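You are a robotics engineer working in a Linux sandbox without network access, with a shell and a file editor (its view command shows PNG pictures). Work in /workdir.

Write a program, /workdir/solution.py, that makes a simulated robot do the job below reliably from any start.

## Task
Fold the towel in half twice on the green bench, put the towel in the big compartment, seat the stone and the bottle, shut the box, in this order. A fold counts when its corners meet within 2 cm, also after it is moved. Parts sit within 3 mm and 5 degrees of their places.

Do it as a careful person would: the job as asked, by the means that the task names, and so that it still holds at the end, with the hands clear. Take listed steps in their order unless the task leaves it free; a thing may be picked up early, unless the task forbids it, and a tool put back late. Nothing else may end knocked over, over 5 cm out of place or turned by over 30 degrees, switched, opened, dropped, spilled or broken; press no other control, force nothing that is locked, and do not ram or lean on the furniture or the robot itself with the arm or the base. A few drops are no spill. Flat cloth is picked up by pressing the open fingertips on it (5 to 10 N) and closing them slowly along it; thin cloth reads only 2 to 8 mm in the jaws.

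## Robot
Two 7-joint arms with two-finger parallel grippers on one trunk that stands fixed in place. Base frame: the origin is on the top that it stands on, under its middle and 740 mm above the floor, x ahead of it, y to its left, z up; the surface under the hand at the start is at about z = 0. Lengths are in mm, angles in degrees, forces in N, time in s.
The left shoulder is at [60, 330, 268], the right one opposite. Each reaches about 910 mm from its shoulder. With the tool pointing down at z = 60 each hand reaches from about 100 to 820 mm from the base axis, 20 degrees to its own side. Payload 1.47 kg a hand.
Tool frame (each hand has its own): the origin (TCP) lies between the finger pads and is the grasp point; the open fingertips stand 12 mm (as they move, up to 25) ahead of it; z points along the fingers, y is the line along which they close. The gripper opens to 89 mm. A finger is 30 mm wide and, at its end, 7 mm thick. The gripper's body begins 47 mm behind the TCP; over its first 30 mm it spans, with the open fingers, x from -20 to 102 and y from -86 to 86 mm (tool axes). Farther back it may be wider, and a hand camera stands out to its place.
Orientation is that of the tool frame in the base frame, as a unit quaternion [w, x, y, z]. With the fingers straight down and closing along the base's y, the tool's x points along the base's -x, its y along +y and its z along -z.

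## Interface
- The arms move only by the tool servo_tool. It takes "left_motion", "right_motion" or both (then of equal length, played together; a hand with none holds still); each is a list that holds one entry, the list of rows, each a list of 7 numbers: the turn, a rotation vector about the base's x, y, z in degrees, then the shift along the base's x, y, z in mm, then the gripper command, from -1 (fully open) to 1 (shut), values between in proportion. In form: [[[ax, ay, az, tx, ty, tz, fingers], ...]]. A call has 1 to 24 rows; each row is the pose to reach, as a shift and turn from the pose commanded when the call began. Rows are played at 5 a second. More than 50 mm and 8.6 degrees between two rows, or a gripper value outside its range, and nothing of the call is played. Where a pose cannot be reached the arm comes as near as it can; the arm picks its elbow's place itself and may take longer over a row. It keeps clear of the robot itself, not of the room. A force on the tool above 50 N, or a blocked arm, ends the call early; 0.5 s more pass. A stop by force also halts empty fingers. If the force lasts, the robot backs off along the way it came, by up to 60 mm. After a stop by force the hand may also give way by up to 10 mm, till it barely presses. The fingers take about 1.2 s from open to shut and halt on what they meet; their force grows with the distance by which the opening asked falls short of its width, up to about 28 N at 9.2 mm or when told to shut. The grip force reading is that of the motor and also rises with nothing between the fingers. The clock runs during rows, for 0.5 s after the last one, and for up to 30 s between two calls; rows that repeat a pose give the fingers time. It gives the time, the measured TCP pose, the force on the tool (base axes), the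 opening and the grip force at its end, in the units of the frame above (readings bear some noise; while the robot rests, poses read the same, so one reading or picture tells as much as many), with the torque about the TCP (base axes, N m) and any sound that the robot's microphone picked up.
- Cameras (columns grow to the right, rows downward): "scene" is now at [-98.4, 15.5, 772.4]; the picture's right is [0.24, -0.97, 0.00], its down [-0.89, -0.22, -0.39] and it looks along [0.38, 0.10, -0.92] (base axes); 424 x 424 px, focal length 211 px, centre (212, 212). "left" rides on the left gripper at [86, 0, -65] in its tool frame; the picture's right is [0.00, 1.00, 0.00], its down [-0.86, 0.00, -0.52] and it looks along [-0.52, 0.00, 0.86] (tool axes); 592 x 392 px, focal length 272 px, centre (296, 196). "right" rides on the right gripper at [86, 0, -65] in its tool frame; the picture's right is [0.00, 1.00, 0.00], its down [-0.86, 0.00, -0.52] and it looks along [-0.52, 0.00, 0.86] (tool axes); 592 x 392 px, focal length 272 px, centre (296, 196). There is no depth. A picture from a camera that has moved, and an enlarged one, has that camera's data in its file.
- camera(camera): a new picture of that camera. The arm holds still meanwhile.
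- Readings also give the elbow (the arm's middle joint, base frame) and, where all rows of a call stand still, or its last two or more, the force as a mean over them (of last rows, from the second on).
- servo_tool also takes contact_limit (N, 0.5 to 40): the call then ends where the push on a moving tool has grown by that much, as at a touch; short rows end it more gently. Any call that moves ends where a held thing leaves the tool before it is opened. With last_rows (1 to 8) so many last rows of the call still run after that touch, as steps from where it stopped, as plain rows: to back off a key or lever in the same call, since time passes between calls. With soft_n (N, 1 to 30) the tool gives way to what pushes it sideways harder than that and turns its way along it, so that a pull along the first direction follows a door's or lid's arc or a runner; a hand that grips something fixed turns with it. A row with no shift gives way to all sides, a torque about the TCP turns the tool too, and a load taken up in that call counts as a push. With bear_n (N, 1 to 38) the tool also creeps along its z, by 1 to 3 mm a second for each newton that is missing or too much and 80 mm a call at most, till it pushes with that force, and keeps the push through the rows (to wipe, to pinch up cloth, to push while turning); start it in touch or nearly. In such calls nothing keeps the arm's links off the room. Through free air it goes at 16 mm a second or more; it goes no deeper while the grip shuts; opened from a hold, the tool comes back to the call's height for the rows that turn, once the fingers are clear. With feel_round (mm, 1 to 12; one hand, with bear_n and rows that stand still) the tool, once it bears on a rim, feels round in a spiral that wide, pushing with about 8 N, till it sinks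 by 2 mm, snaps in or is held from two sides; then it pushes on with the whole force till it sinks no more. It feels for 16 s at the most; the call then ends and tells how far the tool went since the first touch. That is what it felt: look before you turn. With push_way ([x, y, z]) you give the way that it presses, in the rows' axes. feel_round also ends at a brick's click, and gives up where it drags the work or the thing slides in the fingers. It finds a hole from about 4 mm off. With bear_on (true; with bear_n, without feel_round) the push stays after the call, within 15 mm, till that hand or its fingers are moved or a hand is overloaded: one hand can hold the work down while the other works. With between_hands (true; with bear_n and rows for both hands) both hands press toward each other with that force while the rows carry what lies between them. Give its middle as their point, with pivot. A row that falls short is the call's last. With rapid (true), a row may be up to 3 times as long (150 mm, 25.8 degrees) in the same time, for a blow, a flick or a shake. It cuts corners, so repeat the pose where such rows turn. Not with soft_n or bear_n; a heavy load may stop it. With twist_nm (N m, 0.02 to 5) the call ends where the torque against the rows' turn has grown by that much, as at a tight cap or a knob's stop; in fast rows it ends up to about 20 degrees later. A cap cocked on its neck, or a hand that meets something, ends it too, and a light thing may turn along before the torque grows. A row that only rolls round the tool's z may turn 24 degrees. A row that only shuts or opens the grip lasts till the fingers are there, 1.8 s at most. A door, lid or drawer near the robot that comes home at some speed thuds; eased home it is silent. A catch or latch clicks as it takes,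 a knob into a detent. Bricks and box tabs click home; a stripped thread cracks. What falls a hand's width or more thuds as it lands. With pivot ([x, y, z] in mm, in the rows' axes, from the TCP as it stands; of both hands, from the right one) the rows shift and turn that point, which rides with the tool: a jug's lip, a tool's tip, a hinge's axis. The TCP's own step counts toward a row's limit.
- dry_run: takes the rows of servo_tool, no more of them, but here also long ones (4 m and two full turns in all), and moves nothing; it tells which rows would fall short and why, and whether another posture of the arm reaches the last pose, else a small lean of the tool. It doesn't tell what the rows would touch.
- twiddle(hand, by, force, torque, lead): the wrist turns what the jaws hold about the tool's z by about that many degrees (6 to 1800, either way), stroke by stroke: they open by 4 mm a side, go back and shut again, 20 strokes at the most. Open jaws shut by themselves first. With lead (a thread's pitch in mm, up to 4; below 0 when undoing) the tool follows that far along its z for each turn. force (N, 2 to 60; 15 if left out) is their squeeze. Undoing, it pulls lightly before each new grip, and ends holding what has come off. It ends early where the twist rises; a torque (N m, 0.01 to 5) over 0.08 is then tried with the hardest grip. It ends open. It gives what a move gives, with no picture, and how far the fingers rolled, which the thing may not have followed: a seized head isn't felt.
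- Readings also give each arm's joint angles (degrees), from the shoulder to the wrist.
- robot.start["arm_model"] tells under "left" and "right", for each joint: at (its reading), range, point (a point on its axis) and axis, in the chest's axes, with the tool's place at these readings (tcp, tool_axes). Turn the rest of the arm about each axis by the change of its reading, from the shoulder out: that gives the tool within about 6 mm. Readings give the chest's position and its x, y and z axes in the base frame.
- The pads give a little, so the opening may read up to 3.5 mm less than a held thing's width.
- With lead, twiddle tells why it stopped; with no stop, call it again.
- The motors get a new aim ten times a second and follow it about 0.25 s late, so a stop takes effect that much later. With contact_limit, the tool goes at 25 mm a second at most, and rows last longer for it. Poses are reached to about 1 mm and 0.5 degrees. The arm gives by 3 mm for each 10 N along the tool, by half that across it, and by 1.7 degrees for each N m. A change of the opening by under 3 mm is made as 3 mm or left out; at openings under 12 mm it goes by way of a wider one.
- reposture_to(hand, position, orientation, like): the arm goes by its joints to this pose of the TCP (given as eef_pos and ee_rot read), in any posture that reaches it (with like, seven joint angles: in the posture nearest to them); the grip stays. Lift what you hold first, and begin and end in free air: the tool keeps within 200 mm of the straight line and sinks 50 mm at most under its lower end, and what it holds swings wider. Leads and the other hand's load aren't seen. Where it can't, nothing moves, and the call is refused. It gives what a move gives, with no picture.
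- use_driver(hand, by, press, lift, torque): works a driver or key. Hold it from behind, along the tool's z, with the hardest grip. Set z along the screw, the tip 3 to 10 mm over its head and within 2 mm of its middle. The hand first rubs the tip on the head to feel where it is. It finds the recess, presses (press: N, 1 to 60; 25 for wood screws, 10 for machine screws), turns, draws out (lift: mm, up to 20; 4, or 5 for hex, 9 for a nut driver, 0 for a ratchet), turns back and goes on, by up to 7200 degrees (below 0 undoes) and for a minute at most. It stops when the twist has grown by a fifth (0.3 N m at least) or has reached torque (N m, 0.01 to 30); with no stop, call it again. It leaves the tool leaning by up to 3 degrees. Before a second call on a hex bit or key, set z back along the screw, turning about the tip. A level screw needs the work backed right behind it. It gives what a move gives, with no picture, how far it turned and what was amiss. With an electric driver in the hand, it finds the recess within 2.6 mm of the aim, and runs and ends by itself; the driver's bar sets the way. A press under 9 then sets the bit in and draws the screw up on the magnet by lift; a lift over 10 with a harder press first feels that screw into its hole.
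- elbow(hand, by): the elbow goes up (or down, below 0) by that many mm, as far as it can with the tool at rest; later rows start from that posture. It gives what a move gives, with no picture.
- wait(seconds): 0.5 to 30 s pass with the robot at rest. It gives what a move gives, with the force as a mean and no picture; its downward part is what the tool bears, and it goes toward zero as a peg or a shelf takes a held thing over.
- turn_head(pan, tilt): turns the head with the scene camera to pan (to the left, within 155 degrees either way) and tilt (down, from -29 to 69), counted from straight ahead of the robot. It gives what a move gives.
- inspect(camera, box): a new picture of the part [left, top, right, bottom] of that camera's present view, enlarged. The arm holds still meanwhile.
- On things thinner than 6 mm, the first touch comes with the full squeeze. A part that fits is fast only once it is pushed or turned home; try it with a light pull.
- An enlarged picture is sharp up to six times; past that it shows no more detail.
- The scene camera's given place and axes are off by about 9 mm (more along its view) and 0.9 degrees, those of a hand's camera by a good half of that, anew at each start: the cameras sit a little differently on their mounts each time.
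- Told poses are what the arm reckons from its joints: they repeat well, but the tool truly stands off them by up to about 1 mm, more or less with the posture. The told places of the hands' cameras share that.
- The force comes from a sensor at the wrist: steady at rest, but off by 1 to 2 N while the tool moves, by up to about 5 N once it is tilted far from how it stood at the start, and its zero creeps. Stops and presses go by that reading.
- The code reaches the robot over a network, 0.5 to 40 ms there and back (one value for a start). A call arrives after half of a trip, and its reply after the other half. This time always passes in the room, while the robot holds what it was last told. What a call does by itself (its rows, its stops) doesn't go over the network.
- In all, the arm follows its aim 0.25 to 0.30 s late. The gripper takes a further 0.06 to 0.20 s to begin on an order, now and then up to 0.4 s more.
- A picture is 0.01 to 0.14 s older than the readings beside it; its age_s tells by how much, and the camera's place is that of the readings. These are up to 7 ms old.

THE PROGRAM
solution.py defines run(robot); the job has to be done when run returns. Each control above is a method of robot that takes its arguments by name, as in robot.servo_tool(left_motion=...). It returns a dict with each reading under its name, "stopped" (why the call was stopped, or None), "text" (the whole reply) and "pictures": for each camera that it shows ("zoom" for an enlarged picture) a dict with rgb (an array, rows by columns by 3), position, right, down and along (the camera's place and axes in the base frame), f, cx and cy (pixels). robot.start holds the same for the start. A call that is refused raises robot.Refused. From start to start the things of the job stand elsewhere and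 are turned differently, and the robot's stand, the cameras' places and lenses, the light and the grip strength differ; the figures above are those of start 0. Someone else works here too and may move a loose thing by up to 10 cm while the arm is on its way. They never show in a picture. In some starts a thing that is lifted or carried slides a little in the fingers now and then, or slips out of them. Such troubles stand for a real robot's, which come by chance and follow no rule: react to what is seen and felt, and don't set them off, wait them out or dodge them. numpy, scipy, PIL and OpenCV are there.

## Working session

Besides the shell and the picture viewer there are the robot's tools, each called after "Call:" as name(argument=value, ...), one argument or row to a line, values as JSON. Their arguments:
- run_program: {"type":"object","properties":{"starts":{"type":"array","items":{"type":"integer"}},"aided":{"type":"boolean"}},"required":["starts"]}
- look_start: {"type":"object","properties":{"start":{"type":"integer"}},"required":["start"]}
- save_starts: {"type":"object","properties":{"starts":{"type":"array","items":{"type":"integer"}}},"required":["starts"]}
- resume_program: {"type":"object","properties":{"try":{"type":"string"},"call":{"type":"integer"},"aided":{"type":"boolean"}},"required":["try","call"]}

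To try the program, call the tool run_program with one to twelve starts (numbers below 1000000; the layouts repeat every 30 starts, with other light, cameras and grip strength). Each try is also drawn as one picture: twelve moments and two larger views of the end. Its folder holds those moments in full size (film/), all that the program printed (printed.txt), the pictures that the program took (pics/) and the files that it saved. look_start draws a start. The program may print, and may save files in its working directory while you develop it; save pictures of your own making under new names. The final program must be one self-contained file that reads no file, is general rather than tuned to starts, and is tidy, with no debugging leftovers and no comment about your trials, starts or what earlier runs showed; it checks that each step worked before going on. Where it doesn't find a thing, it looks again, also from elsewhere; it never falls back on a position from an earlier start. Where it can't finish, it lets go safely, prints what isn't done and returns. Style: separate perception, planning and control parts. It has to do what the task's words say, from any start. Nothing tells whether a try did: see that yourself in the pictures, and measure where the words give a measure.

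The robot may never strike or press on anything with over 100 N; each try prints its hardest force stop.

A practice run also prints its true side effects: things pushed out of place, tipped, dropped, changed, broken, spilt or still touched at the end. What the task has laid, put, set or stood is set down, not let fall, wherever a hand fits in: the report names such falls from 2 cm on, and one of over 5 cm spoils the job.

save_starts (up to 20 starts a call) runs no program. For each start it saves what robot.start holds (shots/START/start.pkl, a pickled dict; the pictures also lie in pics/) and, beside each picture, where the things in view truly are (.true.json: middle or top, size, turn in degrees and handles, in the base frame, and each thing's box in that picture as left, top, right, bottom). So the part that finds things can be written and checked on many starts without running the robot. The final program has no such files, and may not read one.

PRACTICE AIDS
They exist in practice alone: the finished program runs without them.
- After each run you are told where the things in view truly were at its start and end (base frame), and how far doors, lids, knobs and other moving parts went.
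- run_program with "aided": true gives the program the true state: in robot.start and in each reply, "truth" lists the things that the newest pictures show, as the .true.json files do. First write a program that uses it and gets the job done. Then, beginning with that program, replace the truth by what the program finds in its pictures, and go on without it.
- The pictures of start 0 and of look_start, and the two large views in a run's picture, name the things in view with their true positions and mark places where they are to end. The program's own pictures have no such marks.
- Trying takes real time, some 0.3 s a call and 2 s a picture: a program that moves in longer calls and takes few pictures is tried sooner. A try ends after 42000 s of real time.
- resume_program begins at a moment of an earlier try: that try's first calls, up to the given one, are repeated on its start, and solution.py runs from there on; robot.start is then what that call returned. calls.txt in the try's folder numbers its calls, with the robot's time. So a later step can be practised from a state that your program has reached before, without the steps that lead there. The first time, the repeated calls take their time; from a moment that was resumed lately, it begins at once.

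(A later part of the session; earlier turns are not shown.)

```bash
cd /workdir && cat src/d_towel.py dev/hooks.py dev/cloth.py dev/e60.py dev/b.sh dev/ho.py dev/tail.py
```

```text
# ======================================================================================
# Perception: the towel
# ======================================================================================

def blurred(image, width):
    return cv2.GaussianBlur(image, (0, 0), float(width))


def grain_of(view, point):
    """The fine pattern that a view shows on things as far away as `point`, with the same contrast all over."""
    pixel = view.pixel_size(point)
    shade = np.log(view.rgb @ np.float32([1.0, 0.6, 0.0]) + 8)
    grain = blurred(shade, 0.7 / pixel) - blurred(shade, 2.5 / pixel)
    return grain / np.sqrt(blurred(grain ** 2, 2.0 / pixel) + 1e-6)


class Relief:
    """The height of what lies on a part of the bench: that at which the grain of several views agrees."""

    LEVELS = np.arange(-6.0, 56.0)

    def __init__(self, views, grid):
        self.grid = grid
        grains = [grain_of(view, at_height(grid.points.mean((0, 1)), 0.0)) for view in views]
        shown = ([grid.show(view, grain, level) for view, grain in zip(views, grains)] for level in self.LEVELS)
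        accord = np.array([np.mean([a * b for a, b in itertools.combinations(sheets, 2)], axis=0) for sheets in shown])
        bare = np.all([grid.show(view, view.material("bench"), 0.0) > 0.99 for view in views], axis=0)
        near, wide = (np.array([blurred(sheet, width / grid.cell) for sheet in accord]) for width in (3.0, 7.0))
        smooth = ndimage.gaussian_filter1d(near + ndimage.maximum_filter1d(wide, 5, axis=0), 0.8, axis=0)
        peak = smooth[1:-1].argmax(0) + 1
        below, best, above = (np.take_along_axis(smooth, peak[None] + step, 0)[0] for step in (-1, 0, 1))
        heights = self.LEVELS[peak] + np.clip((above - below) / np.maximum(4 * best - 2 * below - 2 * above, 1e-6), -1, 1)
        self.heights = ndimage.median_filter(heights, 5) - self._ground(accord, ndimage.binary_erosion(bare, iterations=6))

    def _ground(self, accord, bare):
        """The plane on which the bare bench seems to lie."""
        offsets = self.grid.points - self.grid.points.mean((0, 1))
        terms, sectors = at_height(offsets / 300, 1.0), heading(offsets) // 30
        patches = [patch for patch in (bare & (sectors == sector) for sector in range(-6, 6)) if patch.sum() > 300]
        profiles = [accord[:13, patch].mean(1) for patch in patches]
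        levels = [np.average(self.LEVELS[:13], weights=(profile - 0.6 * profile.max()).clip(1e-9)) for profile in profiles]
        rows = np.reshape([terms[patch].mean(0) for patch in patches], (-1, 3))
        return terms @ least_squares(lambda plane: np.r_[rows @ plane - levels, 0.2 * plane], np.zeros(3), loss="soft_l1", f_scale=0.4).x

    def at(self, points):
        return self.grid.read(self.heights, points)


def crossing(first, second):
    """Where the straight lines through two runs of points meet."""
    (a, u), (b, v) = ((points.mean(0), np.linalg.svd(points - points.mean(0))[2][0]) for points in (first, second))
    return a + u * np.linalg.lstsq(np.stack([u, -v], 1), b - a, rcond=None)[0][0]


@dataclass
class Corner:
    """A corner of the towel's outline; `merit` is near 1 if it is shaped like one of the cloth's own, lying flat."""
    index: int
    point: np.ndarray
    inward: float
    spread: float
    merit: float

    @property
    def frame(self):
        return np.r_[self.point, self.inward]


class Towel:
    """The towel as some views show it from above. Its outline runs anticlockwise with a point every millimetre."""

    def __init__(self, views, bench):
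        self.views = views
        grid = Grid(bench.centre, np.ptp(bench.corners(), axis=0) / 2, 1.25)
        bare, cover = (np.any([grid.show(view, view.material(name), 1.5) > 0.5 for view in views], axis=0) for name in ("bench", "towel"))
        cover = ndimage.binary_opening(cover & ~bare & (bench.distance(grid.points) < -8), iterations=2)
        contours = cv2.findContours(ndimage.binary_dilation(cover).astype(np.uint8), cv2.RETR_EXTERNAL, cv2.CHAIN_APPROX_NONE)[0]
        self.area = max(map(cv2.contourArea, contours), default=0.0) * grid.cell ** 2
        if self.area < 3000:
            raise Trouble("the towel is not in view")
        points = ndimage.gaussian_filter1d(grid.place(max(contours, key=cv2.contourArea)[::-1, 0]), 1.5, axis=0, mode="wrap")
        lengths = np.r_[0, np.cumsum(norm(np.diff(points, axis=0)))]
        self.outline = np.stack([np.interp(np.arange(0, lengths[-1]), lengths, values) for values in points.T], -1)
        self.prism = bounding_rect(self.outline, 50.0)
        self.free = grid.read(bare, self.outline - 4 * direction(self.inward(np.arange(len(self.outline)), 4))) > 0.5

    @cached_property
    def relief(self):
        low, high = self.outline.min(0), self.outline.max(0)
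        return Relief(self.views[:3], Grid((low + high) / 2, (high - low) / 2 + 40, 1.1))

    def at(self, index):
        return self.outline[np.asarray(index, int) % len(self.outline)]

    def inward(self, index, reach=15):
        return heading(left_of(self.at(index + reach) - self.at(index - reach)))

    def depth_inside(self, point):
        return cv2.pointPolygonTest(self.outline.astype(np.float32), tuple(map(float, point[:2])), True)

    def thinness(self, frame):
        """Near 1 if the cloth round a frame is a single layer on the bench."""
        patch = Rect(frame[:2], frame[2], (22.0, 26.0)).lattice(4)
        return 1 / (1 + (max(np.percentile(self.relief.at(patch), 60) - 2.5, 0.0) / 3.5) ** 2)

    def bend(self, index, reach):
        return wrap(self.inward(index + reach // 2 + 2, reach // 2) - self.inward(index - reach // 2 - 2, reach // 2))

    def straight_run(self, index, way):
        """How far the outline runs straight from a corner on, forwards (way 1) or backwards (-1)."""
        for length in range(20, 320, 5):
            points = self.at(index + way * np.arange(5, length))
            if np.abs((points - points[0]) @ left_of(unit(points[-1] - points[0]))).max() > 1.5 + length / 50:
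                break
        return length - 5

    def smooth_run(self, index, way):
        """How far the outline runs from a corner on before it has a kink, as where an edge dives under a fold."""
        lengths = np.arange(25, 320)
        return int(lengths[(np.abs(self.bend(index + way * lengths, 10)) > 33) | (lengths == 319)][0])

    @cached_property
    def corners(self):
        bends = self.bend(np.arange(len(self.outline)), 16)
        corners = []
        for index in np.flatnonzero((bends > 45) & (bends == ndimage.maximum_filter1d(bends, 31, mode="wrap"))):
            runs = [self.straight_run(index, way) for way in (-1, 1)]
            legs = [self.at(index + way * np.arange(5, min(run, 45))) for way, run in zip((-1, 1), runs)]
            point, ways = crossing(*legs), [unit(leg[-1] - leg[0]) for leg in legs]
            angle = np.degrees(np.arccos(ways[0] @ ways[1]))
            faults = [(angle - 90) / (14 if angle > 90 else 40), max(norm(point - self.at(index)) - 3, 0) / 6,
                      *(max(1 - run / 50, 0) for run in runs), 3 * (1 - self.free.take(index + np.arange(-30, 31), mode="wrap").mean())]
            corners.append(Corner(index, point, heading(sum(ways)), angle, 1 / (1 + np.square(faults).sum())))
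        return sorted(corners, key=lambda corner: -corner.merit)

    def corner_near(self, point, inward, reach):
        """The corner that lies near a point and opens about that way, or None."""
        return next((corner for corner in self.corners if corner.merit > 0.1
                     and norm(corner.point - point) < reach and abs(wrap(corner.inward - inward)) < 30), None)

    def seen_from(self, frame):
        return Rect(frame[:2], frame[2], (0, 0)).inward(self.outline)

    def edge_ahead(self, frame, lane):
        """How far ahead of a frame the cloth begins, within `lane` to either side; negative if the frame lies on it."""
        ahead, aside = self.seen_from(frame).T
        facing = np.abs(wrap(self.inward(np.arange(len(ahead)), 6) - frame[2])) < 50
        chosen = self.free & facing & (np.abs(aside) < lane)
        if chosen.sum() < 8:
            raise Trouble("an edge of the towel is not where it should be")
        return np.median(ahead[chosen])

    def square_corner(self, guess):
        """The frame at which two edges would meet; like the `guess`, it faces into the cloth between them."""
        ahead = [self.edge_ahead(placed(placed(guess, 0.0, 0.0, 45 * side), 0.0, -40.0 * side), 25.0) for side in (1, -1)]
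        return placed(guess, (ahead[0] + ahead[1]) / np.sqrt(2), (ahead[0] - ahead[1]) / np.sqrt(2))

    def is_seen_by(self, view):
        """Whether a later view still shows the outline where it was."""
        shift = 8 * direction(self.inward(np.arange(len(self.outline))))
        inner, outer = (view.project(at_height(self.outline + side * shift, 1.5)) for side in (1, -1))
        towel, bench = view.material("towel"), view.material("bench")
        right, wrong = view.sample(towel, inner) * view.sample(bench, outer), view.sample(bench, inner)
        return right @ self.free + 10 > 0.7 * wrong @ self.free


class HemGauge:
    """Tells from views of a hand's side how deep a hem runs between its nearly shut fingers."""

    def __init__(self, view, tool):
        """Finds the near fingertip, as a grey block with cloth on three sides; `fit` is near 1 if it is clearly seen."""
        pattern = np.ones((49, 18), np.float32)
        pattern[6:43, 6:] = -1
        fits = cv2.matchTemplate(self._cloth(view, tool), pattern / pattern.size, cv2.TM_CCORR)[:, 10:30]
        self.row, self.column = np.add(np.unravel_index(fits.argmax(), fits.shape), (43, 16))
        self.fit = fits.max()

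    @staticmethod
    def _cloth(view, tool):
        """The plane between the fingers in millimetres, from ahead of their tips backwards: 1 for cloth, -1 for grey."""
        ahead, aside = np.meshgrid(np.arange(50.0, -45.0, -1), np.arange(-50.0, 45.0))
        pixels = view.project(tool.outward(np.stack([aside, 0 * aside, ahead], -1)))
        return np.clip(6 * (view.sample(view.colours[..., 0], pixels) - 0.52), -1, 1)

    def depth(self, view, tool):
        """How much of the far finger the cloth hides."""
        strip = self._cloth(view, tool)[self.row + 3:self.row + 12, self.column:].mean(0)
        return float(np.r_[0, np.cumsum(strip)].argmax())
def KK(): return np.array(_S['truth']['towel']['own_corners'], float)
def tw(tag, frame=None):
    t = _S['truth'].get('towel')
    if t:
        K = KK(); D = np.sort(norm(K[:, None] - K)[np.triu_indices(4, 1)]).round().astype(int).tolist()
        L = K if frame is None else np.c_[Rect(frame[:2], frame[2], (0, 0)).inward(K), K[:, 2]]
        note('TOWEL', tag, 'top', int(t['top_z']), str(L.round().astype(int).tolist()).replace(' ', ''), D[1], D[5])
        return D
def keep(place, stroke=None, station=None, **more):
    pickle.dump(dict(bench=vars(place.bench), wall=place.wall, things={n: vars(t.pose) for n, t in place.things.items()}, mounts=place.eyes.mounts, opening=place.arms.opening, stroke=stroke and (vars(stroke), station), **more), open(f"s{_S['calls']:03d}.pkl", 'wb'))
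def restore(robot, path):
    d = pickle.load(open('/workdir/runs/' + path, 'rb')); _S['calls'] = int(path[-7:-4])
    place = _S['place'] = Workplace(Spy(robot))
    place.bench, place.wall = Rect(**d['bench']), d['wall']
    place.things = {n: Thing(n, Pose(**p)) for n, p in d['things'].items()}
    place.eyes.mounts = d['mounts']; place.arms.opening.update(d.get('opening', {}))
    for t in robot.start.get('truth') or []: _S['truth'][t['name']] = t
    return place, d
def stash(f, course, grips): keep(f.place, stance=[vars(j) for j in course.stance], grips=grips, meeting=vars(_S['meeting']), station_=course.station); note('HALVE', course.stance, course.station, course.cost)
FILM = []; NCOL = 7; PEEK = True
def film(im, tag):
    h, w = im.shape[:2]; im = cv2.resize((255 * (np.asarray(im)[:, (w - h) // 2:][:, :h] / 255) ** .8).astype(np.uint8), (256, 256), interpolation=cv2.INTER_AREA)
    cv2.putText(im, tag, (4, 14), 0, 0.5, (255, 255, 0)); FILM.append(im); ims = FILM + [0 * im] * (-len(FILM) % NCOL)
    cv2.imwrite('strip.png', np.vstack([np.hstack(ims[i:i + NCOL]) for i in range(0, len(ims), NCOL)])[..., ::-1]); cv2.imwrite(f'f{len(FILM):02d}_{tag.split()[0]}.png', im[..., ::-1])
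def snap(hand, box, tag): film(list(_S['place'].arms.robot.inspect(camera=hand, box=box)['pictures'].values())[0]['rgb'], tag)
def scene_at(p, r, tag): film(_S['place'].eyes.enlarge('scene', p + drum(r, -r / 2, r / 2)).rgb, tag)
def peek(tag, m):
    _S['meeting'] = m
    if not PEEK: return
    arms = _S['place'].arms; h = m.holder if tag in ('taken', 'hang') else m.runner
    if tag == 'offer': snap(m.holder, [186, 110, 406, 330], tag)
    elif tag == 'ran': scene_at(arms.pose(h).point, 80, tag)
    else: snap(h, [176, 130, 416, 370], tag)
    if 'towel' in _S['truth']: t = arms.pose(h); K = KK(); i = norm(K - t.point).argmin(); note('PEEK', tag, i, t.inward(K[i]) - [0, 0, 24.5])
def peek2(tag, f):
    if not PEEK: return
    if tag in ('hang',): f.place.overlook(); scene_at(at_height(f.state[:, :2].mean(0), f.state[0, 3] * .6), 220, 'two')
    else:
        for h in f.hands: snap(h, [100, 0, 492, 392], f'{tag} {h}')
_view0 = Eyes._view
def _view1(s, *a): v = _view0(s, *a); v.call = _S['calls']; return v
Eyes._view = _view1
HIST = []; LIMIT = 2400
_w0 = Workplace.__init__
def _w1(s, robot): _w0(s, robot if isinstance(robot, Spy) else Spy(robot)); _S['place'] = s
Workplace.__init__ = _w1
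def _init(s, *a): Exception.__init__(s, *a); note('TROUBLE', *a); HIST.append('!' + str(a[0]).replace('the ', '').replace('towel', 'T')[:26])
Trouble.__init__ = _init
_find0, _make0, _seat0 = Folder.find_holds, Folder.make, Packer.seat
def _find1(f):
    holds = _find0(f); stroke, station = f.stroke, f.station
    keep(f.place, stroke, station, views=[v.call for v in f.place.towel.views])
    D = tw('seen ' + (stroke.kind if stroke else ''), stroke and (placed(station, stroke.length) if stroke.kind == 'flip' else station))
    if D and HIST and HIST[-1] in ('halve', 'flip'): HIST.append(D[1] if stroke is HALVE else D[5])
    if time.time() - _S['t0'] > LIMIT: raise TimeoutError
    return holds
def _make1(f, holds):
    n = f.shifts_made; _make0(f, holds); HIST.append('shift' if f.shifts_made > n else f.stroke.kind)
def _seat1(p, name): _seat0(p, name); HIST.append(name)
Folder.find_holds, Folder.make, Packer.seat = _find1, _make1, _seat1
_run0 = run
def run(robot):
    try: _run0(robot)
    except TimeoutError: pass
    except Exception: note(traceback.format_exc()); print(traceback.format_exc()[-300:])
    print(*HIST, (tw('end') or [0])[-1], round((time.time() - _S['t0']) / 60), 'min', sep='|')
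import os
START = int(os.getcwd().split('start')[-1].split('/')[0]) if 'start' in os.getcwd() else -1
VARS = {1: (50, 42, .2), 0: (45, 30, 0.)}
PINCH_ROOM, _o, _d = VARS[START // 30 % 2]; BITES['pinch'] = Rub(_o, 0.0, _d, 0.3, 8.0)
_u0 = Unfurler.unfurl
def _u1(s):
    try: _u0(s); HIST.append('OK')
    except Trouble: pass
    raise TimeoutError
Unfurler.unfurl = _u1
Folder.let_go = (lambda f0: lambda s: None if sys.exc_info()[0] is TimeoutError else f0(s))(Folder.let_go)
Folder._clear = lambda *a: None
_peek0 = peek
def peek(tag, m):
    if tag == 'around': snap(m.holder, [186, 110, 406, 330], 'offer')
    elif tag == 'offer':
        keep(_S['place'], meeting=vars(m)); scene_at(m.top - [0, 0, 40], 55, 'top')
        t = _S['place'].arms.pose(m.runner); K = KK(); i = norm(K - t.point).argmin(); note('FLAP', m.runner[0], m.flap, int(m.roll), i, (t.inward(K[i]) - [0, 0, 24.5]).round())
    elif tag != 'taken': _peek0(tag, m)
python3 dev/build.py dev/tail.py dev/hooks.py "$@"
import sys,glob,re,cv2,numpy as np
ims=[]
for d in sorted(sum([glob.glob(f'runs/{r}_start*') for r in sys.argv[1:]],[]),key=lambda d:(d.split('_')[0],int(d.split('start')[1]))):
    L=[re.sub(r'^\[.*?\] ','',l.strip()) for l in open(d+'/log.txt') if re.search(r'bitten|PEEK|clamp|entered|lost|FLAP',l)]
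    print(d[5:].replace('start',''),' | '.join(L).replace('PEEK ','').replace('  ',' ').replace('  ',' ')[:260])
    for t in ('offer','top'):
        for f in sorted(glob.glob(f'{d}/f*_{t}.png'))[:1]:
            im=cv2.imread(f); cv2.putText(im,d[5:].replace('start',''),(160,20),0,.6,(0,255,255)); ims.append(im)
ims+=[0*ims[0]]*(-len(ims)%6)
cv2.imwrite('dev/m.png',np.vstack([np.hstack(ims[i:i+6]) for i in range(0,len(ims),6)]))
import sys, time, pickle, traceback, functools
np.set_printoptions(precision=1, suppress=True, linewidth=220)
_S = dict(t0=time.time(), truth={}, n=0, place=None, calls=0)
def note(*a):
    p = _S['place']
    with open('log.txt', 'a') as f: print(f"[{_S['calls']} {p.arms.reply['time'] if p else 0:.0f}s]", *[round(float(x), 2) if isinstance(x, (float, np.floating)) else x for x in a], file=f)
class Spy:
    def __init__(s, r): s.r = r; s.start = r.start; s.Refused = r.Refused
    def __getattr__(s, k):
        def call(**kw):
            _S['calls'] += 1
            out = getattr(s.r, k)(**kw)
            for t in out.get('truth') or []: _S['truth'][t['name']] = t
            if out['stopped'] and 'as much as' not in out['stopped']: note('STOP', k, out['stopped'].split(';')[0], *[p.arms.joints(h).round() if 0 else np.array(out[h + '_joint angles']) * JOINT_SIGNS[h] for h in HANDS if 'left the tool' not in out['stopped']])
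            for l in out['text'].split('\n'):
                if 'sound' in l or 'thud' in l or 'heard' in l or 'reach' in l: note('TEXT', l)
            if k in ('camera', 'inspect'):
                p = _S['place']; pic = list(out['pictures'].values())[0]; m = p.eyes.mounts[kw['camera']]
                pickle.dump(dict(pic=pic, cam=kw['camera'], mount=np.median(m, 0) if m else np.zeros(6), truth=out.get('truth'), tool={h: (p.arms.pose(h).point, p.arms.pose(h).axes, p.arms.width(h)) for h in HANDS}), open(f"v{_S['calls']:03d}.pkl", 'wb'))
                pk = _S.get('packer')
                if pk and pk.name and out.get('truth'):
                    t = [t for t in out['truth'] if t['name'] == NAMES[pk.name]]
                    if t:
                        t = t[0]; c = pk.held.pose.outward([0, 0, t['size'][2] / 2])
                        note('INHAND', pk.name, (np.array(t['centre']) - c) @ p.arms.pose(pk.hand).axes, 'yaw', 0 if pk.name == 'bottle' else wrap(t['yaw'] - pk.held.yaw, 180), 'tilt', t['tilt'], 'w', p.arms.width(pk.hand))
            return out
        return call
NAMES = {'box': 'cleaning kit box', 'lid': 'kit box lid', 'stone': 'oilstone', 'bottle': 'dropper bottle'}
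def brief(x):
    if isinstance(x, Thing): return f"{x.name}@{x.pose.point} {x.yaw:.1f}{'' if x.upright else ' lying'}"
    if isinstance(x, Carry): return f"carry {x.hand} to {x.goal.point} worth {x.worth:.0f}"
    if isinstance(x, (tuple, list)): return '(' + ','.join(brief(y) for y in x) + ')'
    if isinstance(x, (float, np.floating)): return f'{x:.2f}'
    if isinstance(x, (str, int, bool, np.bool_, np.ndarray)) or x is None: return str(x)
    return '.'
def trace(owner, name):
    f = owner[name] if isinstance(owner, dict) else getattr(owner, name)
    @functools.wraps(f)
    def g(*a, **k):
        t = time.process_time(); out = f(*a, **k); note(name, *[x for x in a if isinstance(x, str)], '->', brief(out), f'cpu {time.process_time()-t:.1f}'); return out
    owner.__setitem__(name, g) if isinstance(owner, dict) else setattr(owner, name, g)
def _init(s, *a):
    Exception.__init__(s, *a); note('TROUBLE', *a); _S.setdefault('troubles', []).append(str(a[0])[:60])
Trouble.__init__ = _init
```

```bash
cd /workdir && sed -n 296,366p src/g_strokes.py; cat dev/ed.py dev/lg.sh dev/cs.py dev/sv.py dev/e62.py; ls runs | tail -30 | tr '\n' ' '; df -h /workdir | tail -1
```

```text
    joints, margins = np.full(frames.shape[:2] + (7,), np.nan), np.full(frames.shape[:2], -99.0)
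    for (index, jaw), tilt in itertools.product(enumerate(stance), tilts):
        tight = np.flatnonzero((margins[index] < 25) & (margins[:index] > 0).all(0))
        trial = upright_posture(jaw.hand, jaw.pose(np.c_[states[index, tight, :4], np.full(len(tight), tilt)], opening))
        tight, trial = tight[np.isfinite(trial[:, 0])], trial[np.isfinite(trial[:, 0])]
        margin = arm_margin(jaw.hand, trial, room, opening)
        better = margin > margins[index, tight] + 4
        states[index, tight[better], 4] = tilt
        joints[index, tight[better]], margins[index, tight[better]] = trial[better], margin[better]
    margin = np.minimum(margins.min(0), pair_margin({jaw.hand: postures for jaw, postures in zip(stance, joints)}))
    return states, margin, windings(stance, states, joints)


def windings(stance, states, joints):
    turns = [(posture[..., 0] - posture[..., 6] - state[..., 2] + (90 - jaw.twist) * jaw.side + 180) / 360
             for jaw, state, posture in zip(stance, states, joints)]
    return np.nan_to_num(np.round(turns)).astype(int)


def tightness(margin):
    """The cost of working with so little room."""
    return np.where(margin > 0, 100 / (np.clip(margin, 0, 40) + 4), np.inf)


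def glide(states, step):
    """Closely spaced states of the jaws through the given ones; two jaws turn about their middle."""
    rows = []
    for start, goal in zip(states, states[1:]):
        turned = (goal - start)[:, 2].mean()
        middles = start[:, :2].mean(0), goal[:, :2].mean(0)
        spokes = start[:, :2] - middles[0], (goal[:, :2] - middles[1]) @ turn(2, turned)[:2, :2]
        length = norm((goal - start)[:, [0, 1, 3]].mean(0)) + abs(np.radians(turned)) * norm(spokes).max() + norm(spokes[1] - spokes[0]).max()
        for part in np.linspace(0, 1, int(max(length / step, norm((goal - start)[:, [2, 4]]).max() / 7)) + 2)[1:]:
            state = start + (goal - start) * part
            state[:, :2] = state[:, :2].mean(0) + (spokes[0] + (spokes[1] - spokes[0]) * part) @ turn(2, -turned * part)[:2, :2]
            rows.append(state)
    return np.array(rows)


def way_margin(stance, joints, states, room, opening=3.0):
    """The least margin of the arms as they follow the jaws through these states."""
    rows = glide(states, 45.0)
    postures = {jaw.hand: follow(jaw.hand, joints[jaw.hand], jaw.pose(rows[:, index], opening)) for index, jaw in enumerate(stance)}
    return min([pair_margin(postures).min()] + [arm_margin(hand, postures[hand], room, opening).min() for hand in postures])


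def postures_at(stance, state):
    return {jaw.hand: upright_posture(jaw.hand, jaw.pose(own)) for jaw, own in zip(stance, state)}


@dataclass
class Course:
    """A planned stroke: the jaws' states from the bite till they hang at the station, and from there till they let go.

    A pinch ends at a `meeting` of the hands, from which the course `sequel` goes on.
    """
    stroke: Stroke
    stance: tuple
    station: np.ndarray
    carry: list
    lay: list
    cost: float
    meeting: Meeting = None
    sequel: "Course" = None

    def sweeps(self, towel, points):
        """How far points lie from the part of the bench that the towel and the jaws pass over."""
        spots = [towel.outline, self.stance[0].pose(self.carry[0][0]).outward(gripper_points(56.0))[:36, :2]]
        sheet, ring = [placed(self.station, *corner)[:2] for corner in self.stroke.sheet.corners()], direction(np.arange(0, 360, 45))
        if self.stroke.kind == "flip":
            spots.append(self.stance[0].pose(self.lay[-1][0]).outward(gripper_points(FULL_OPENING))[:42, :2])
def sub(path, old, new):
    path='/workdir/src/'+path if '/' not in path else path
    s=open(path).read(); assert s.count(old)==1, (path, old[:60], s.count(old)); open(path,'w').write(s.replace(old,new))
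def between(path, start, end, new):
    path='/workdir/src/'+path if '/' not in path else path
    s=open(path).read(); assert s.count(start)==1,(path,start,s.count(start)); i=s.index(start); j=s.index(end,i+1) if end else len(s)
    open(path,'w').write(s[:i]+new+s[j:])
#!/bin/bash
# usage: lg.sh RUN [pattern]
grep -E "${2:-COURSE|TOWEL|span|resting|TROUBLE|bitten}" runs/$1/log.txt | sed -e 's/Stroke(kind=//; s/Jaw(hand=//g; s/np.float64//g; s/, to_and_fro=/ /; s/offsets=//; s/width=//; s/length=//; s/side=//g; s/lean=//g; s/\.0\b//g; s/, /,/g; s/TOWEL //; s/array//g' | cut -c1-200
import sys, cv2, numpy as np, glob
ims=[cv2.imread(glob.glob(f'/workdir/runs/{a}_start*/strip.png')[0] if '_' not in a else f'/workdir/runs/{a}/strip.png') for a in sys.argv[1:]]
w=max(i.shape[1] for i in ims); im=np.vstack([np.pad(i,((0,4),(0,w-i.shape[1]),(0,0))) for i in ims])
s=min(1,1800/w); cv2.imwrite('/workdir/dev/m.png',cv2.resize(im,None,fx=s,fy=s,interpolation=cv2.INTER_AREA))
from views import *
ims=[]
for p in sys.argv[1:]:
    r,n=p.split('@'); d=pickle.load(open(f'/workdir/runs/{r}/s{int(n):03d}.pkl','rb')); v=load(f'/workdir/runs/{r}/v{d["views"][2]:03d}.pkl')
    K=np.array(v.truth['towel']['own_corners'],float); c=np.array(v.truth['towel']['centre'][:2]); g=Grid(c,230,1.)
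    im=np.ascontiguousarray(g.show(v,v.rgb,2.).astype(np.uint8)[::-1])
    for i,k in enumerate(g.cells(K)): cv2.putText(im,str(i),(int(k[0]),460-int(k[1])),0,0.5,(255,255,0))
    cv2.putText(im,p+str(c),(3,14),0,0.5,(255,255,0)); ims.append(im); print(p,K.tolist())
save(ims,4)
def run(robot):
    n = robot.start['time']
    path = min(CASES, key=lambda c: abs(float([l for l in open('/workdir/runs/' + c[:-8] + 'calls.txt') if l.startswith(str(int(c[-7:-4])) + ' ')][0].split()[1]) - n))
    place, d = restore(robot, path); m = Meeting(**d['meeting']); arms = place.arms; r, h = m.runner, m.holder
    place.eyes.look('scene')
    place.travel(h, m.taking(90))
    for lean in (25, 85):
        arms.move({r: m.offering(0, lean)}, settle=4, lenient=True)
        snap(h, [166, 60, 426, 320], f'b{lean}'); scene_at(m.top - [0, 0, 40], 60, 'top')
        t = arms.pose(r); K = KK(); i = norm(K - t.point).argmin(); print(lean, (t.inward(K[i]) - [0, 0, 24.5]).round())
    arms.move({h: m.taking(30)}, 15., settle=1, lenient=True); snap(h, [186, 110, 406, 330], 'near')
    arms.move({h: m.taking(0)}, 15., settle=1, lenient=True); snap(h, [186, 110, 406, 330], 'around'); print(arms.pose(h).inward(KK()[i]) - [0, 0, 24.5])
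NCOL = 6
CASES = ['167_start34/s074.pkl', '167_start67/s076.pkl', '167_start30/s068.pkl']
166_start67 167_start30 167_start32 167_start33 167_start34 167_start36 167_start37 167_start60 167_start62 167_start63 167_start64 167_start66 167_start67 168_start34 169_start67 170_start30 171_start67 172_start30 173_start30 173_start32 173_start33 173_start34 173_start36 173_start37 173_start60 173_start62 173_start63 173_start64 173_start66 173_start67 /dev/vda        252G   11G   71G  13% /
```

```bash
cd /workdir && cat > /tmp/e1.py <<'EOF'
import sys; sys.path.insert(0,'/workdir/dev')
from ed import *
between('i_unfurl.py','    def _hand_over(self):','    def _run_down(self):','''    def _take_corner(self, opening):
        """Turns the pinch level, so that the corner stands out from it, and shuts the holder on it. Returns whether it is caught."""
        arms, place, meeting, runner, holder = self.arms, self.place, self.meeting, self.runner, self.holder
        place.steer(runner, meeting.offering(0.0, 25.0))
        self._move({runner: meeting.offering(0.0)})
        self._check_grip(runner)
        arms.grip({holder: opening})
        place.steer(holder, meeting.taking(90.0))
        peek("offer", meeting)
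        self._move({holder: meeting.taking(0.0)}, 15.0)
        peek("around", meeting)
        arms.grip({holder: 14.0}, rows=4)
        if self._clamp(holder):
            return True
        self._withdraw(holder)
        return False

    def _withdraw(self, hand):
        self.arms.grip({hand: 50.0}, rows=3)
        self._move({hand: self.arms.aim[hand].shifted(-90 * self.arms.aim[hand].axes[:, 2])}, 20.0, settle=0)

    def _enter(self):
        """Puts the runner's fingers loosely round the hem under the holder, lower down if they meet a kink.

        Returns a gauge, and how far out and down they stand.
        """
        arms, runner, out, down = self.arms, self.runner, -8.0, self.ENTRY
        for _ in range(5):
            self._move({runner: self.meeting.running(out, down)}, 15.0)
            arms.grip({runner: self.GAP}, rows=4)
            if arms.width(runner) > self.GAP + 2:
                note("entered jam", arms.width(runner))
                arms.grip({runner: 19.0}, rows=2)
                down += 22.0
                continue
            sight = self._side_view()
            gauge = HemGauge(*sight)
            excess = gauge.depth(*sight) - self.DEPTH
            note("entered", out, gauge.fit, excess, gauge.row, gauge.column, arms.width(runner))
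            if abs(excess) < 8.0:
                return gauge, out + excess, down
            arms.grip({runner: 40.0}, rows=2)
            out += np.clip(excess, -10.0, 10.0)
        raise Trouble("the hem of the towel was not caught")

''')
between('i_unfurl.py','    def _run_down(self):',None,'''    def _run_down(self):
        """Runs down the hem, steering so that it stays well between the pads, and shuts on its end. Returns its depth there."""
        gauge, out, down = self._enter()
        log = []
        for length in np.linspace(down, self.END, 9)[1:]:
            out = min(out + 3.0, length / 2)
            snagged = self._move({self.runner: self.meeting.running(out, np.sqrt(length ** 2 - out ** 2))}, 10.0, contact_limit=5.0)
            self._check_grip(self.holder)
            depth = gauge.depth(*self._side_view())
            log.append(f"{out:.0f}:{depth:.0f}")
            if snagged or depth < 4.0:
                note("lost", snagged, *log)
                raise Trouble("the hem of the towel was lost")
            out += np.clip(depth - self.DEPTH, -10.0, 15.0)
        note("ran", *log)
        if not self._clamp(self.runner):
            raise Trouble("the second corner of the towel was not caught")
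        return depth

    def _reach_second_corner(self):
        self._check_grip(self.holder)
        self._withdraw(self.runner)
        self.place.steer(self.holder, self.meeting.holding())
        self.place.steer(self.runner, self.meeting.running(130.0, 45.0))
        self.arms.wait(0.5)
        peek("hang", self.meeting)
        return self._run_down()

    def unfurl(self):
        """Returns for each hand how far its fingertips are from the held hem and from the hem next to it."""
        self.eyes.turn_head(self.meeting.top[1] / 8, 46.0)
        if not any(self._take_corner(opening) for opening in self.OPENINGS):
            raise Trouble("the corner of the towel was not caught")
        depth = persist(self._reach_second_corner, 3)
        peek("ran", self.meeting)
        return {self.runner: (depth, 6.0 + depth / 3), self.holder: (PINCH_INSET, CORNER_DEPTH + 2)}

    def give_up(self):
        """Leaves the towel hanging from one hand. Returns that hand."""
        keeper = self.holder if self.arms.holds_cloth(self.holder) else self.runner
        if norm(self.arms.aim[other(keeper)].point[:2] - self.meeting.top[:2]) < 160:
            self._withdraw(other(keeper))
        self.place.rest(other(keeper))
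        self._check_grip(keeper)
        return keeper
''')
sub('i_unfurl.py',"    ENTRY, END, DEPTH, GAP = 38.0, 270.0, 16.0, 5.0\n","    ENTRY, END, DEPTH, GAP = 38.0, 270.0, 16.0, 5.0\n    OPENINGS = 50.0, 36.0, 64.0\n")
between('k_job.py','def persist(','def pack_towel','')
sub('h_control.py','class Arms:','''def persist(step, tries):
    """Repeats a step, which looks anew each time, till it goes through."""
    for tries_left in range(tries - 1, -1, -1):
        try:
            return step()
        except Trouble:
            if not tries_left:
                raise


class Arms:''')
between('j_folder.py','    def _halve(self, pinch):','    def _halve2','''    def _spread_from_air(self, hand, top):
        """Draws out on the bench a towel that hangs from a hand near `top`."""
        jaw, state = Jaw(hand, SIDES[hand]), np.array([[*top[:2], 180.0, 420.0, 20.0]])
        self.place.steer(hand, jaw.pose(state[0]))
        self.stance, self.state = (jaw,), state
        course = self.planner.onward(SPREAD, self.stance, [state], self.joints, self.loose, dread=20.0)
        if course is None:
            raise Trouble("there is no room to lay the towel down")
        self._lift(course)
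        return self._spread(course)

    def _halve(self, pinch):
        """Lays the lower half on the bench and the held corners on its corners."""
        unfurler = Unfurler(self.place, pinch.meeting)
        try:
            course, grips = pinch.sequel, unfurler.unfurl()
        except Trouble:
            return self._spread_from_air(unfurler.give_up(), pinch.meeting.top)
        return self._halve2(course, grips)

''')
between('j_folder.py','    def let_go(self):','    def find_holds','''    def let_go(self):
        """Opens the fingers close over whatever is under them and takes the hands up."""
        arms = self.arms
        if not self.stance:
            return
        hands, self.stance = [hand for hand in HANDS if hand in self.hands or arms.holds_cloth(hand)], None
        for hand in hands:
            if arms.holds_cloth(hand) and arms.aim[hand].point[2] > 60:
                with contextlib.suppress(Trouble):
                    arms.move({hand: arms.aim[hand].at(50.0)}, step=10.0, lenient=True, contact_limit=6.0)
        if min(arms.opening[hand] for hand in hands) < 30:
            arms.grip(dict.fromkeys(hands, 56.0), rows=4)
        middle = np.mean([arms.aim[hand].point for hand in hands], axis=0)
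        with contextlib.suppress(Trouble):
            arms.move({hand: arms.aim[hand].shifted(max(100 - middle[2], 1.0) * UP) for hand in hands}, step=20.0, lenient=True)
            arms.move({hand: arms.aim[hand].shifted(25 * UP + 20 * unit(arms.aim[hand].point - middle)) for hand in hands}, lenient=True)

''')
EOF
python3 /tmp/e1.py && python3 dev/build.py && cd dev && python3 -c "
from lib import *
np.set_printoptions(precision=1,suppress=True)
for h in HANDS:
    m=Meeting(np.array([385.,0,480]),other(h),1,0.,0.)
    j=Jaw(h,SIDES[h]); p=j.pose(np.array([385,0,180.,420,20.]))
    print(upright_posture(h,m.holding()),upright_posture(h,p))
"; cat /workdir/src/f_route.py
```

```text
[-36.1  -7.8  -0.   84.6 -16.1  91.1  51.9] [-37.3  20.6  -0.   53.1 -14.1 121.6  47. ]
[ 36.1  -7.8   0.   84.6  16.1  91.1 -51.9] [ 37.3  20.6   0.   53.1  14.1 121.6 -47. ]


@dataclass
class Room:
    """What the arms have to keep clear of: walls as (point, inward normal), named prisms, refused (hand, joints)."""
    bench: Rect
    walls: list
    prisms: dict
    refused: list = field(default_factory=list)

    def without(self, *names):
        return replace(self, prisms={name: prism for name, prism in self.prisms.items() if name not in names})

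    def with_open_box(self):
        """The same room with the four walls of the box in place of its whole body."""
        if "box" not in self.prisms:
            return self
        box = self.prisms["box"]
        length, width = box.size
        sides = [((end * (length - BOX_WALL) / 2, 0), (BOX_WALL, width)) for end in (-1, 1)]
        sides += [((0, end * (width - BOX_WALL) / 2), (length, BOX_WALL)) for end in (-1, 1)]
        walls = {index: Rect(box.outward(middle), box.yaw, size, box.height) for index, (middle, size) in enumerate(sides)}
        return replace(self, prisms={**self.without("box").prisms, **walls})

    def clearance(self, points):
        """How far points on the bench lie from its edge and from all that stands on it."""
        return np.min([-self.bench.distance(points)] + [prism.distance(points) for prism in [*self.prisms.values(), *FEET]], 0)


def posture_gap(hand, joints, room, other_joints, opening=FULL_OPENING, load=None):
    """Least distance of a travelling arm from everything; `load` has points of a held thing, in tool axes."""
    tool = arm_chain(hand, joints)[2]
    prisms = [*room.prisms.values(), *FEET, disc((0, 0), 2000.0, HULLS["box"][:, 2].max())]
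    gaps = [room_gap(hand, joints, room.walls), things_gap(tool, gripper_points(opening), prisms),
            arms_gap({hand: joints, other(hand): other_joints})]
    if load is not None:
        walls = [Rect(point - 500 * normal, heading(normal), (1000, 4000), 2000.0) for point, normal in room.walls]
        gaps.append(things_gap(tool, load, prisms + walls + [disc((-30, 0), 50, 500)]))
        points = tool.point[..., None, :] + load[::2] @ np.swapaxes(tool.axes, -1, -2)
        for arm, posture, last in ((hand, joints, 3), (other(hand), other_joints, 6)):
            distances = norm(points[..., None, :] - arm_spheres(arm, posture)[..., None, SPHERE_JOINTS <= last, :])
            gaps.append((distances - SPHERE_RADII[SPHERE_JOINTS <= last]).min((-1, -2)))
    return np.min(gaps, axis=0)


def posture_margin(hand, joints, room, opening=FULL_OPENING):
    """How far a posture is from those that the robot cannot or will not take beside the resting other arm."""
    spheres = arm_spheres(hand, joints)[..., WRIST_SPHERES, :]
    margins = [3 * (joint_slack(joints) - 3), reach_slack(joints), room_gap(hand, joints, room.walls) - 13,
               things_gap(arm_chain(hand, joints)[2], gripper_points(opening), FEET[2:4]) - 21,
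               arms_gap({hand: joints, other(hand): resting_posture(other(hand))}) - 32, 3 * (joints[..., 5] - 6)]
    for prism in [*room.prisms.values(), disc((0, 0), 2000.0)]:
        gaps = np.maximum(prism.distance(spheres), spheres[..., 2] - prism.height) - SPHERE_RADII[WRIST_SPHERES]
        margins.append(3 * gaps.min(-1))
    margins += [3 * (np.abs(joints - posture).max(-1) - 12) for arm, posture in room.refused if arm == hand]
    return np.nan_to_num(np.min(margins, axis=0), nan=-99.0)


def tucked_posture(hand, swing, radius, height, wrist):
    point = at_height(SHOULDER[hand][:2] + radius * direction(swing), height)
    joints = upright_posture(hand, Pose(point, tool_axes(swing + 180)))
    joints[[0, 6]] = swing, wrist
    return joints


def leg_is_plain(hand, postures):
    """Whether the tool stays so near its straight line that the arm takes this leg as it is."""
    points = arm_chain(hand, postures)[2].point
    line = points[-1] - points[0]
    along = ((points - points[0]) @ line / max(line @ line, 1.0)).clip(0, 1)[:, None]
    sag = min(points[0, 2], points[-1, 2]) - points[:, 2].min()
    return norm(points - points[0] - along * line).max() < 160.0 and sag < 35.0


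def find_route(hand, start, goal, gap_of, room):
    """Postures to pass on the way to `goal` so that `gap_of` stays wide, or None."""
    wanted = min(35.0, gap_of(start) - 3.0, gap_of(goal) - 3.0)
    routes = [[]]
    for parts in ([0.5], [0.0], [1.0], [0.0, 1.0], [0.25, 0.75], [0.0, 0.5, 1.0], [0.0, 0.33, 0.67, 1.0]):
        for radius, height in itertools.product((430, 340, 260, 210), (180, 300, 420)):
            between = [start + (goal - start) * part for part in parts]
            routes.append([tucked_posture(hand, joints[0], radius, height, joints[6]) for joints in between])
    routes = [[start, *route, goal] for route in routes]
    best, best_gap = None, min(8.0, wanted)
    for route in sorted(routes, key=lambda route: (np.abs(np.diff(route, axis=0)).max(1) + 35).sum()):
        legs = [np.linspace(a, b, int(np.abs(b - a)[:6].max() / 3 + abs(b[6] - a[6]) / 12) + 3)
                for a, b in zip(route, route[1:])]
        gap = gap_of(np.concatenate(legs)).min()
        if gap > best_gap - 1e-6 and all(leg_is_plain(hand, leg) for leg in legs) and all(
                posture_margin(hand, posture, room) > 0 for posture in route[1:-1]):
            best, best_gap = route[1:], gap
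            if gap >= wanted:
                break
    return best


def resting_posture(hand):
    side = 1 if hand == "left" else -1
    return tucked_posture(hand, side * 55.0, 320.0, 260.0, 0.0)
```

```bash
cd /workdir && python3 - <<'EOF'
import sys; sys.path.insert(0,'dev')
from ed import *
sub('h_control.py','''        way = np.concatenate([np.linspace(start, goal, int(norm''','''        if len(route) > 2: note("STEER detour", hand, np.round(route))
        way = np.concatenate([np.linspace(start, goal, int(norm''')
EOF
cat > dev/nop.py <<'EOF'
def _seat2(p, name): raise TimeoutError
Packer.seat = _seat2
LIMIT = 1500
EOF
sh dev/b.sh dev/cloth.py dev/nop.py; python3 -c "import ast;ast.parse(open('solution.py').read())"
```

```text
(no output)
```

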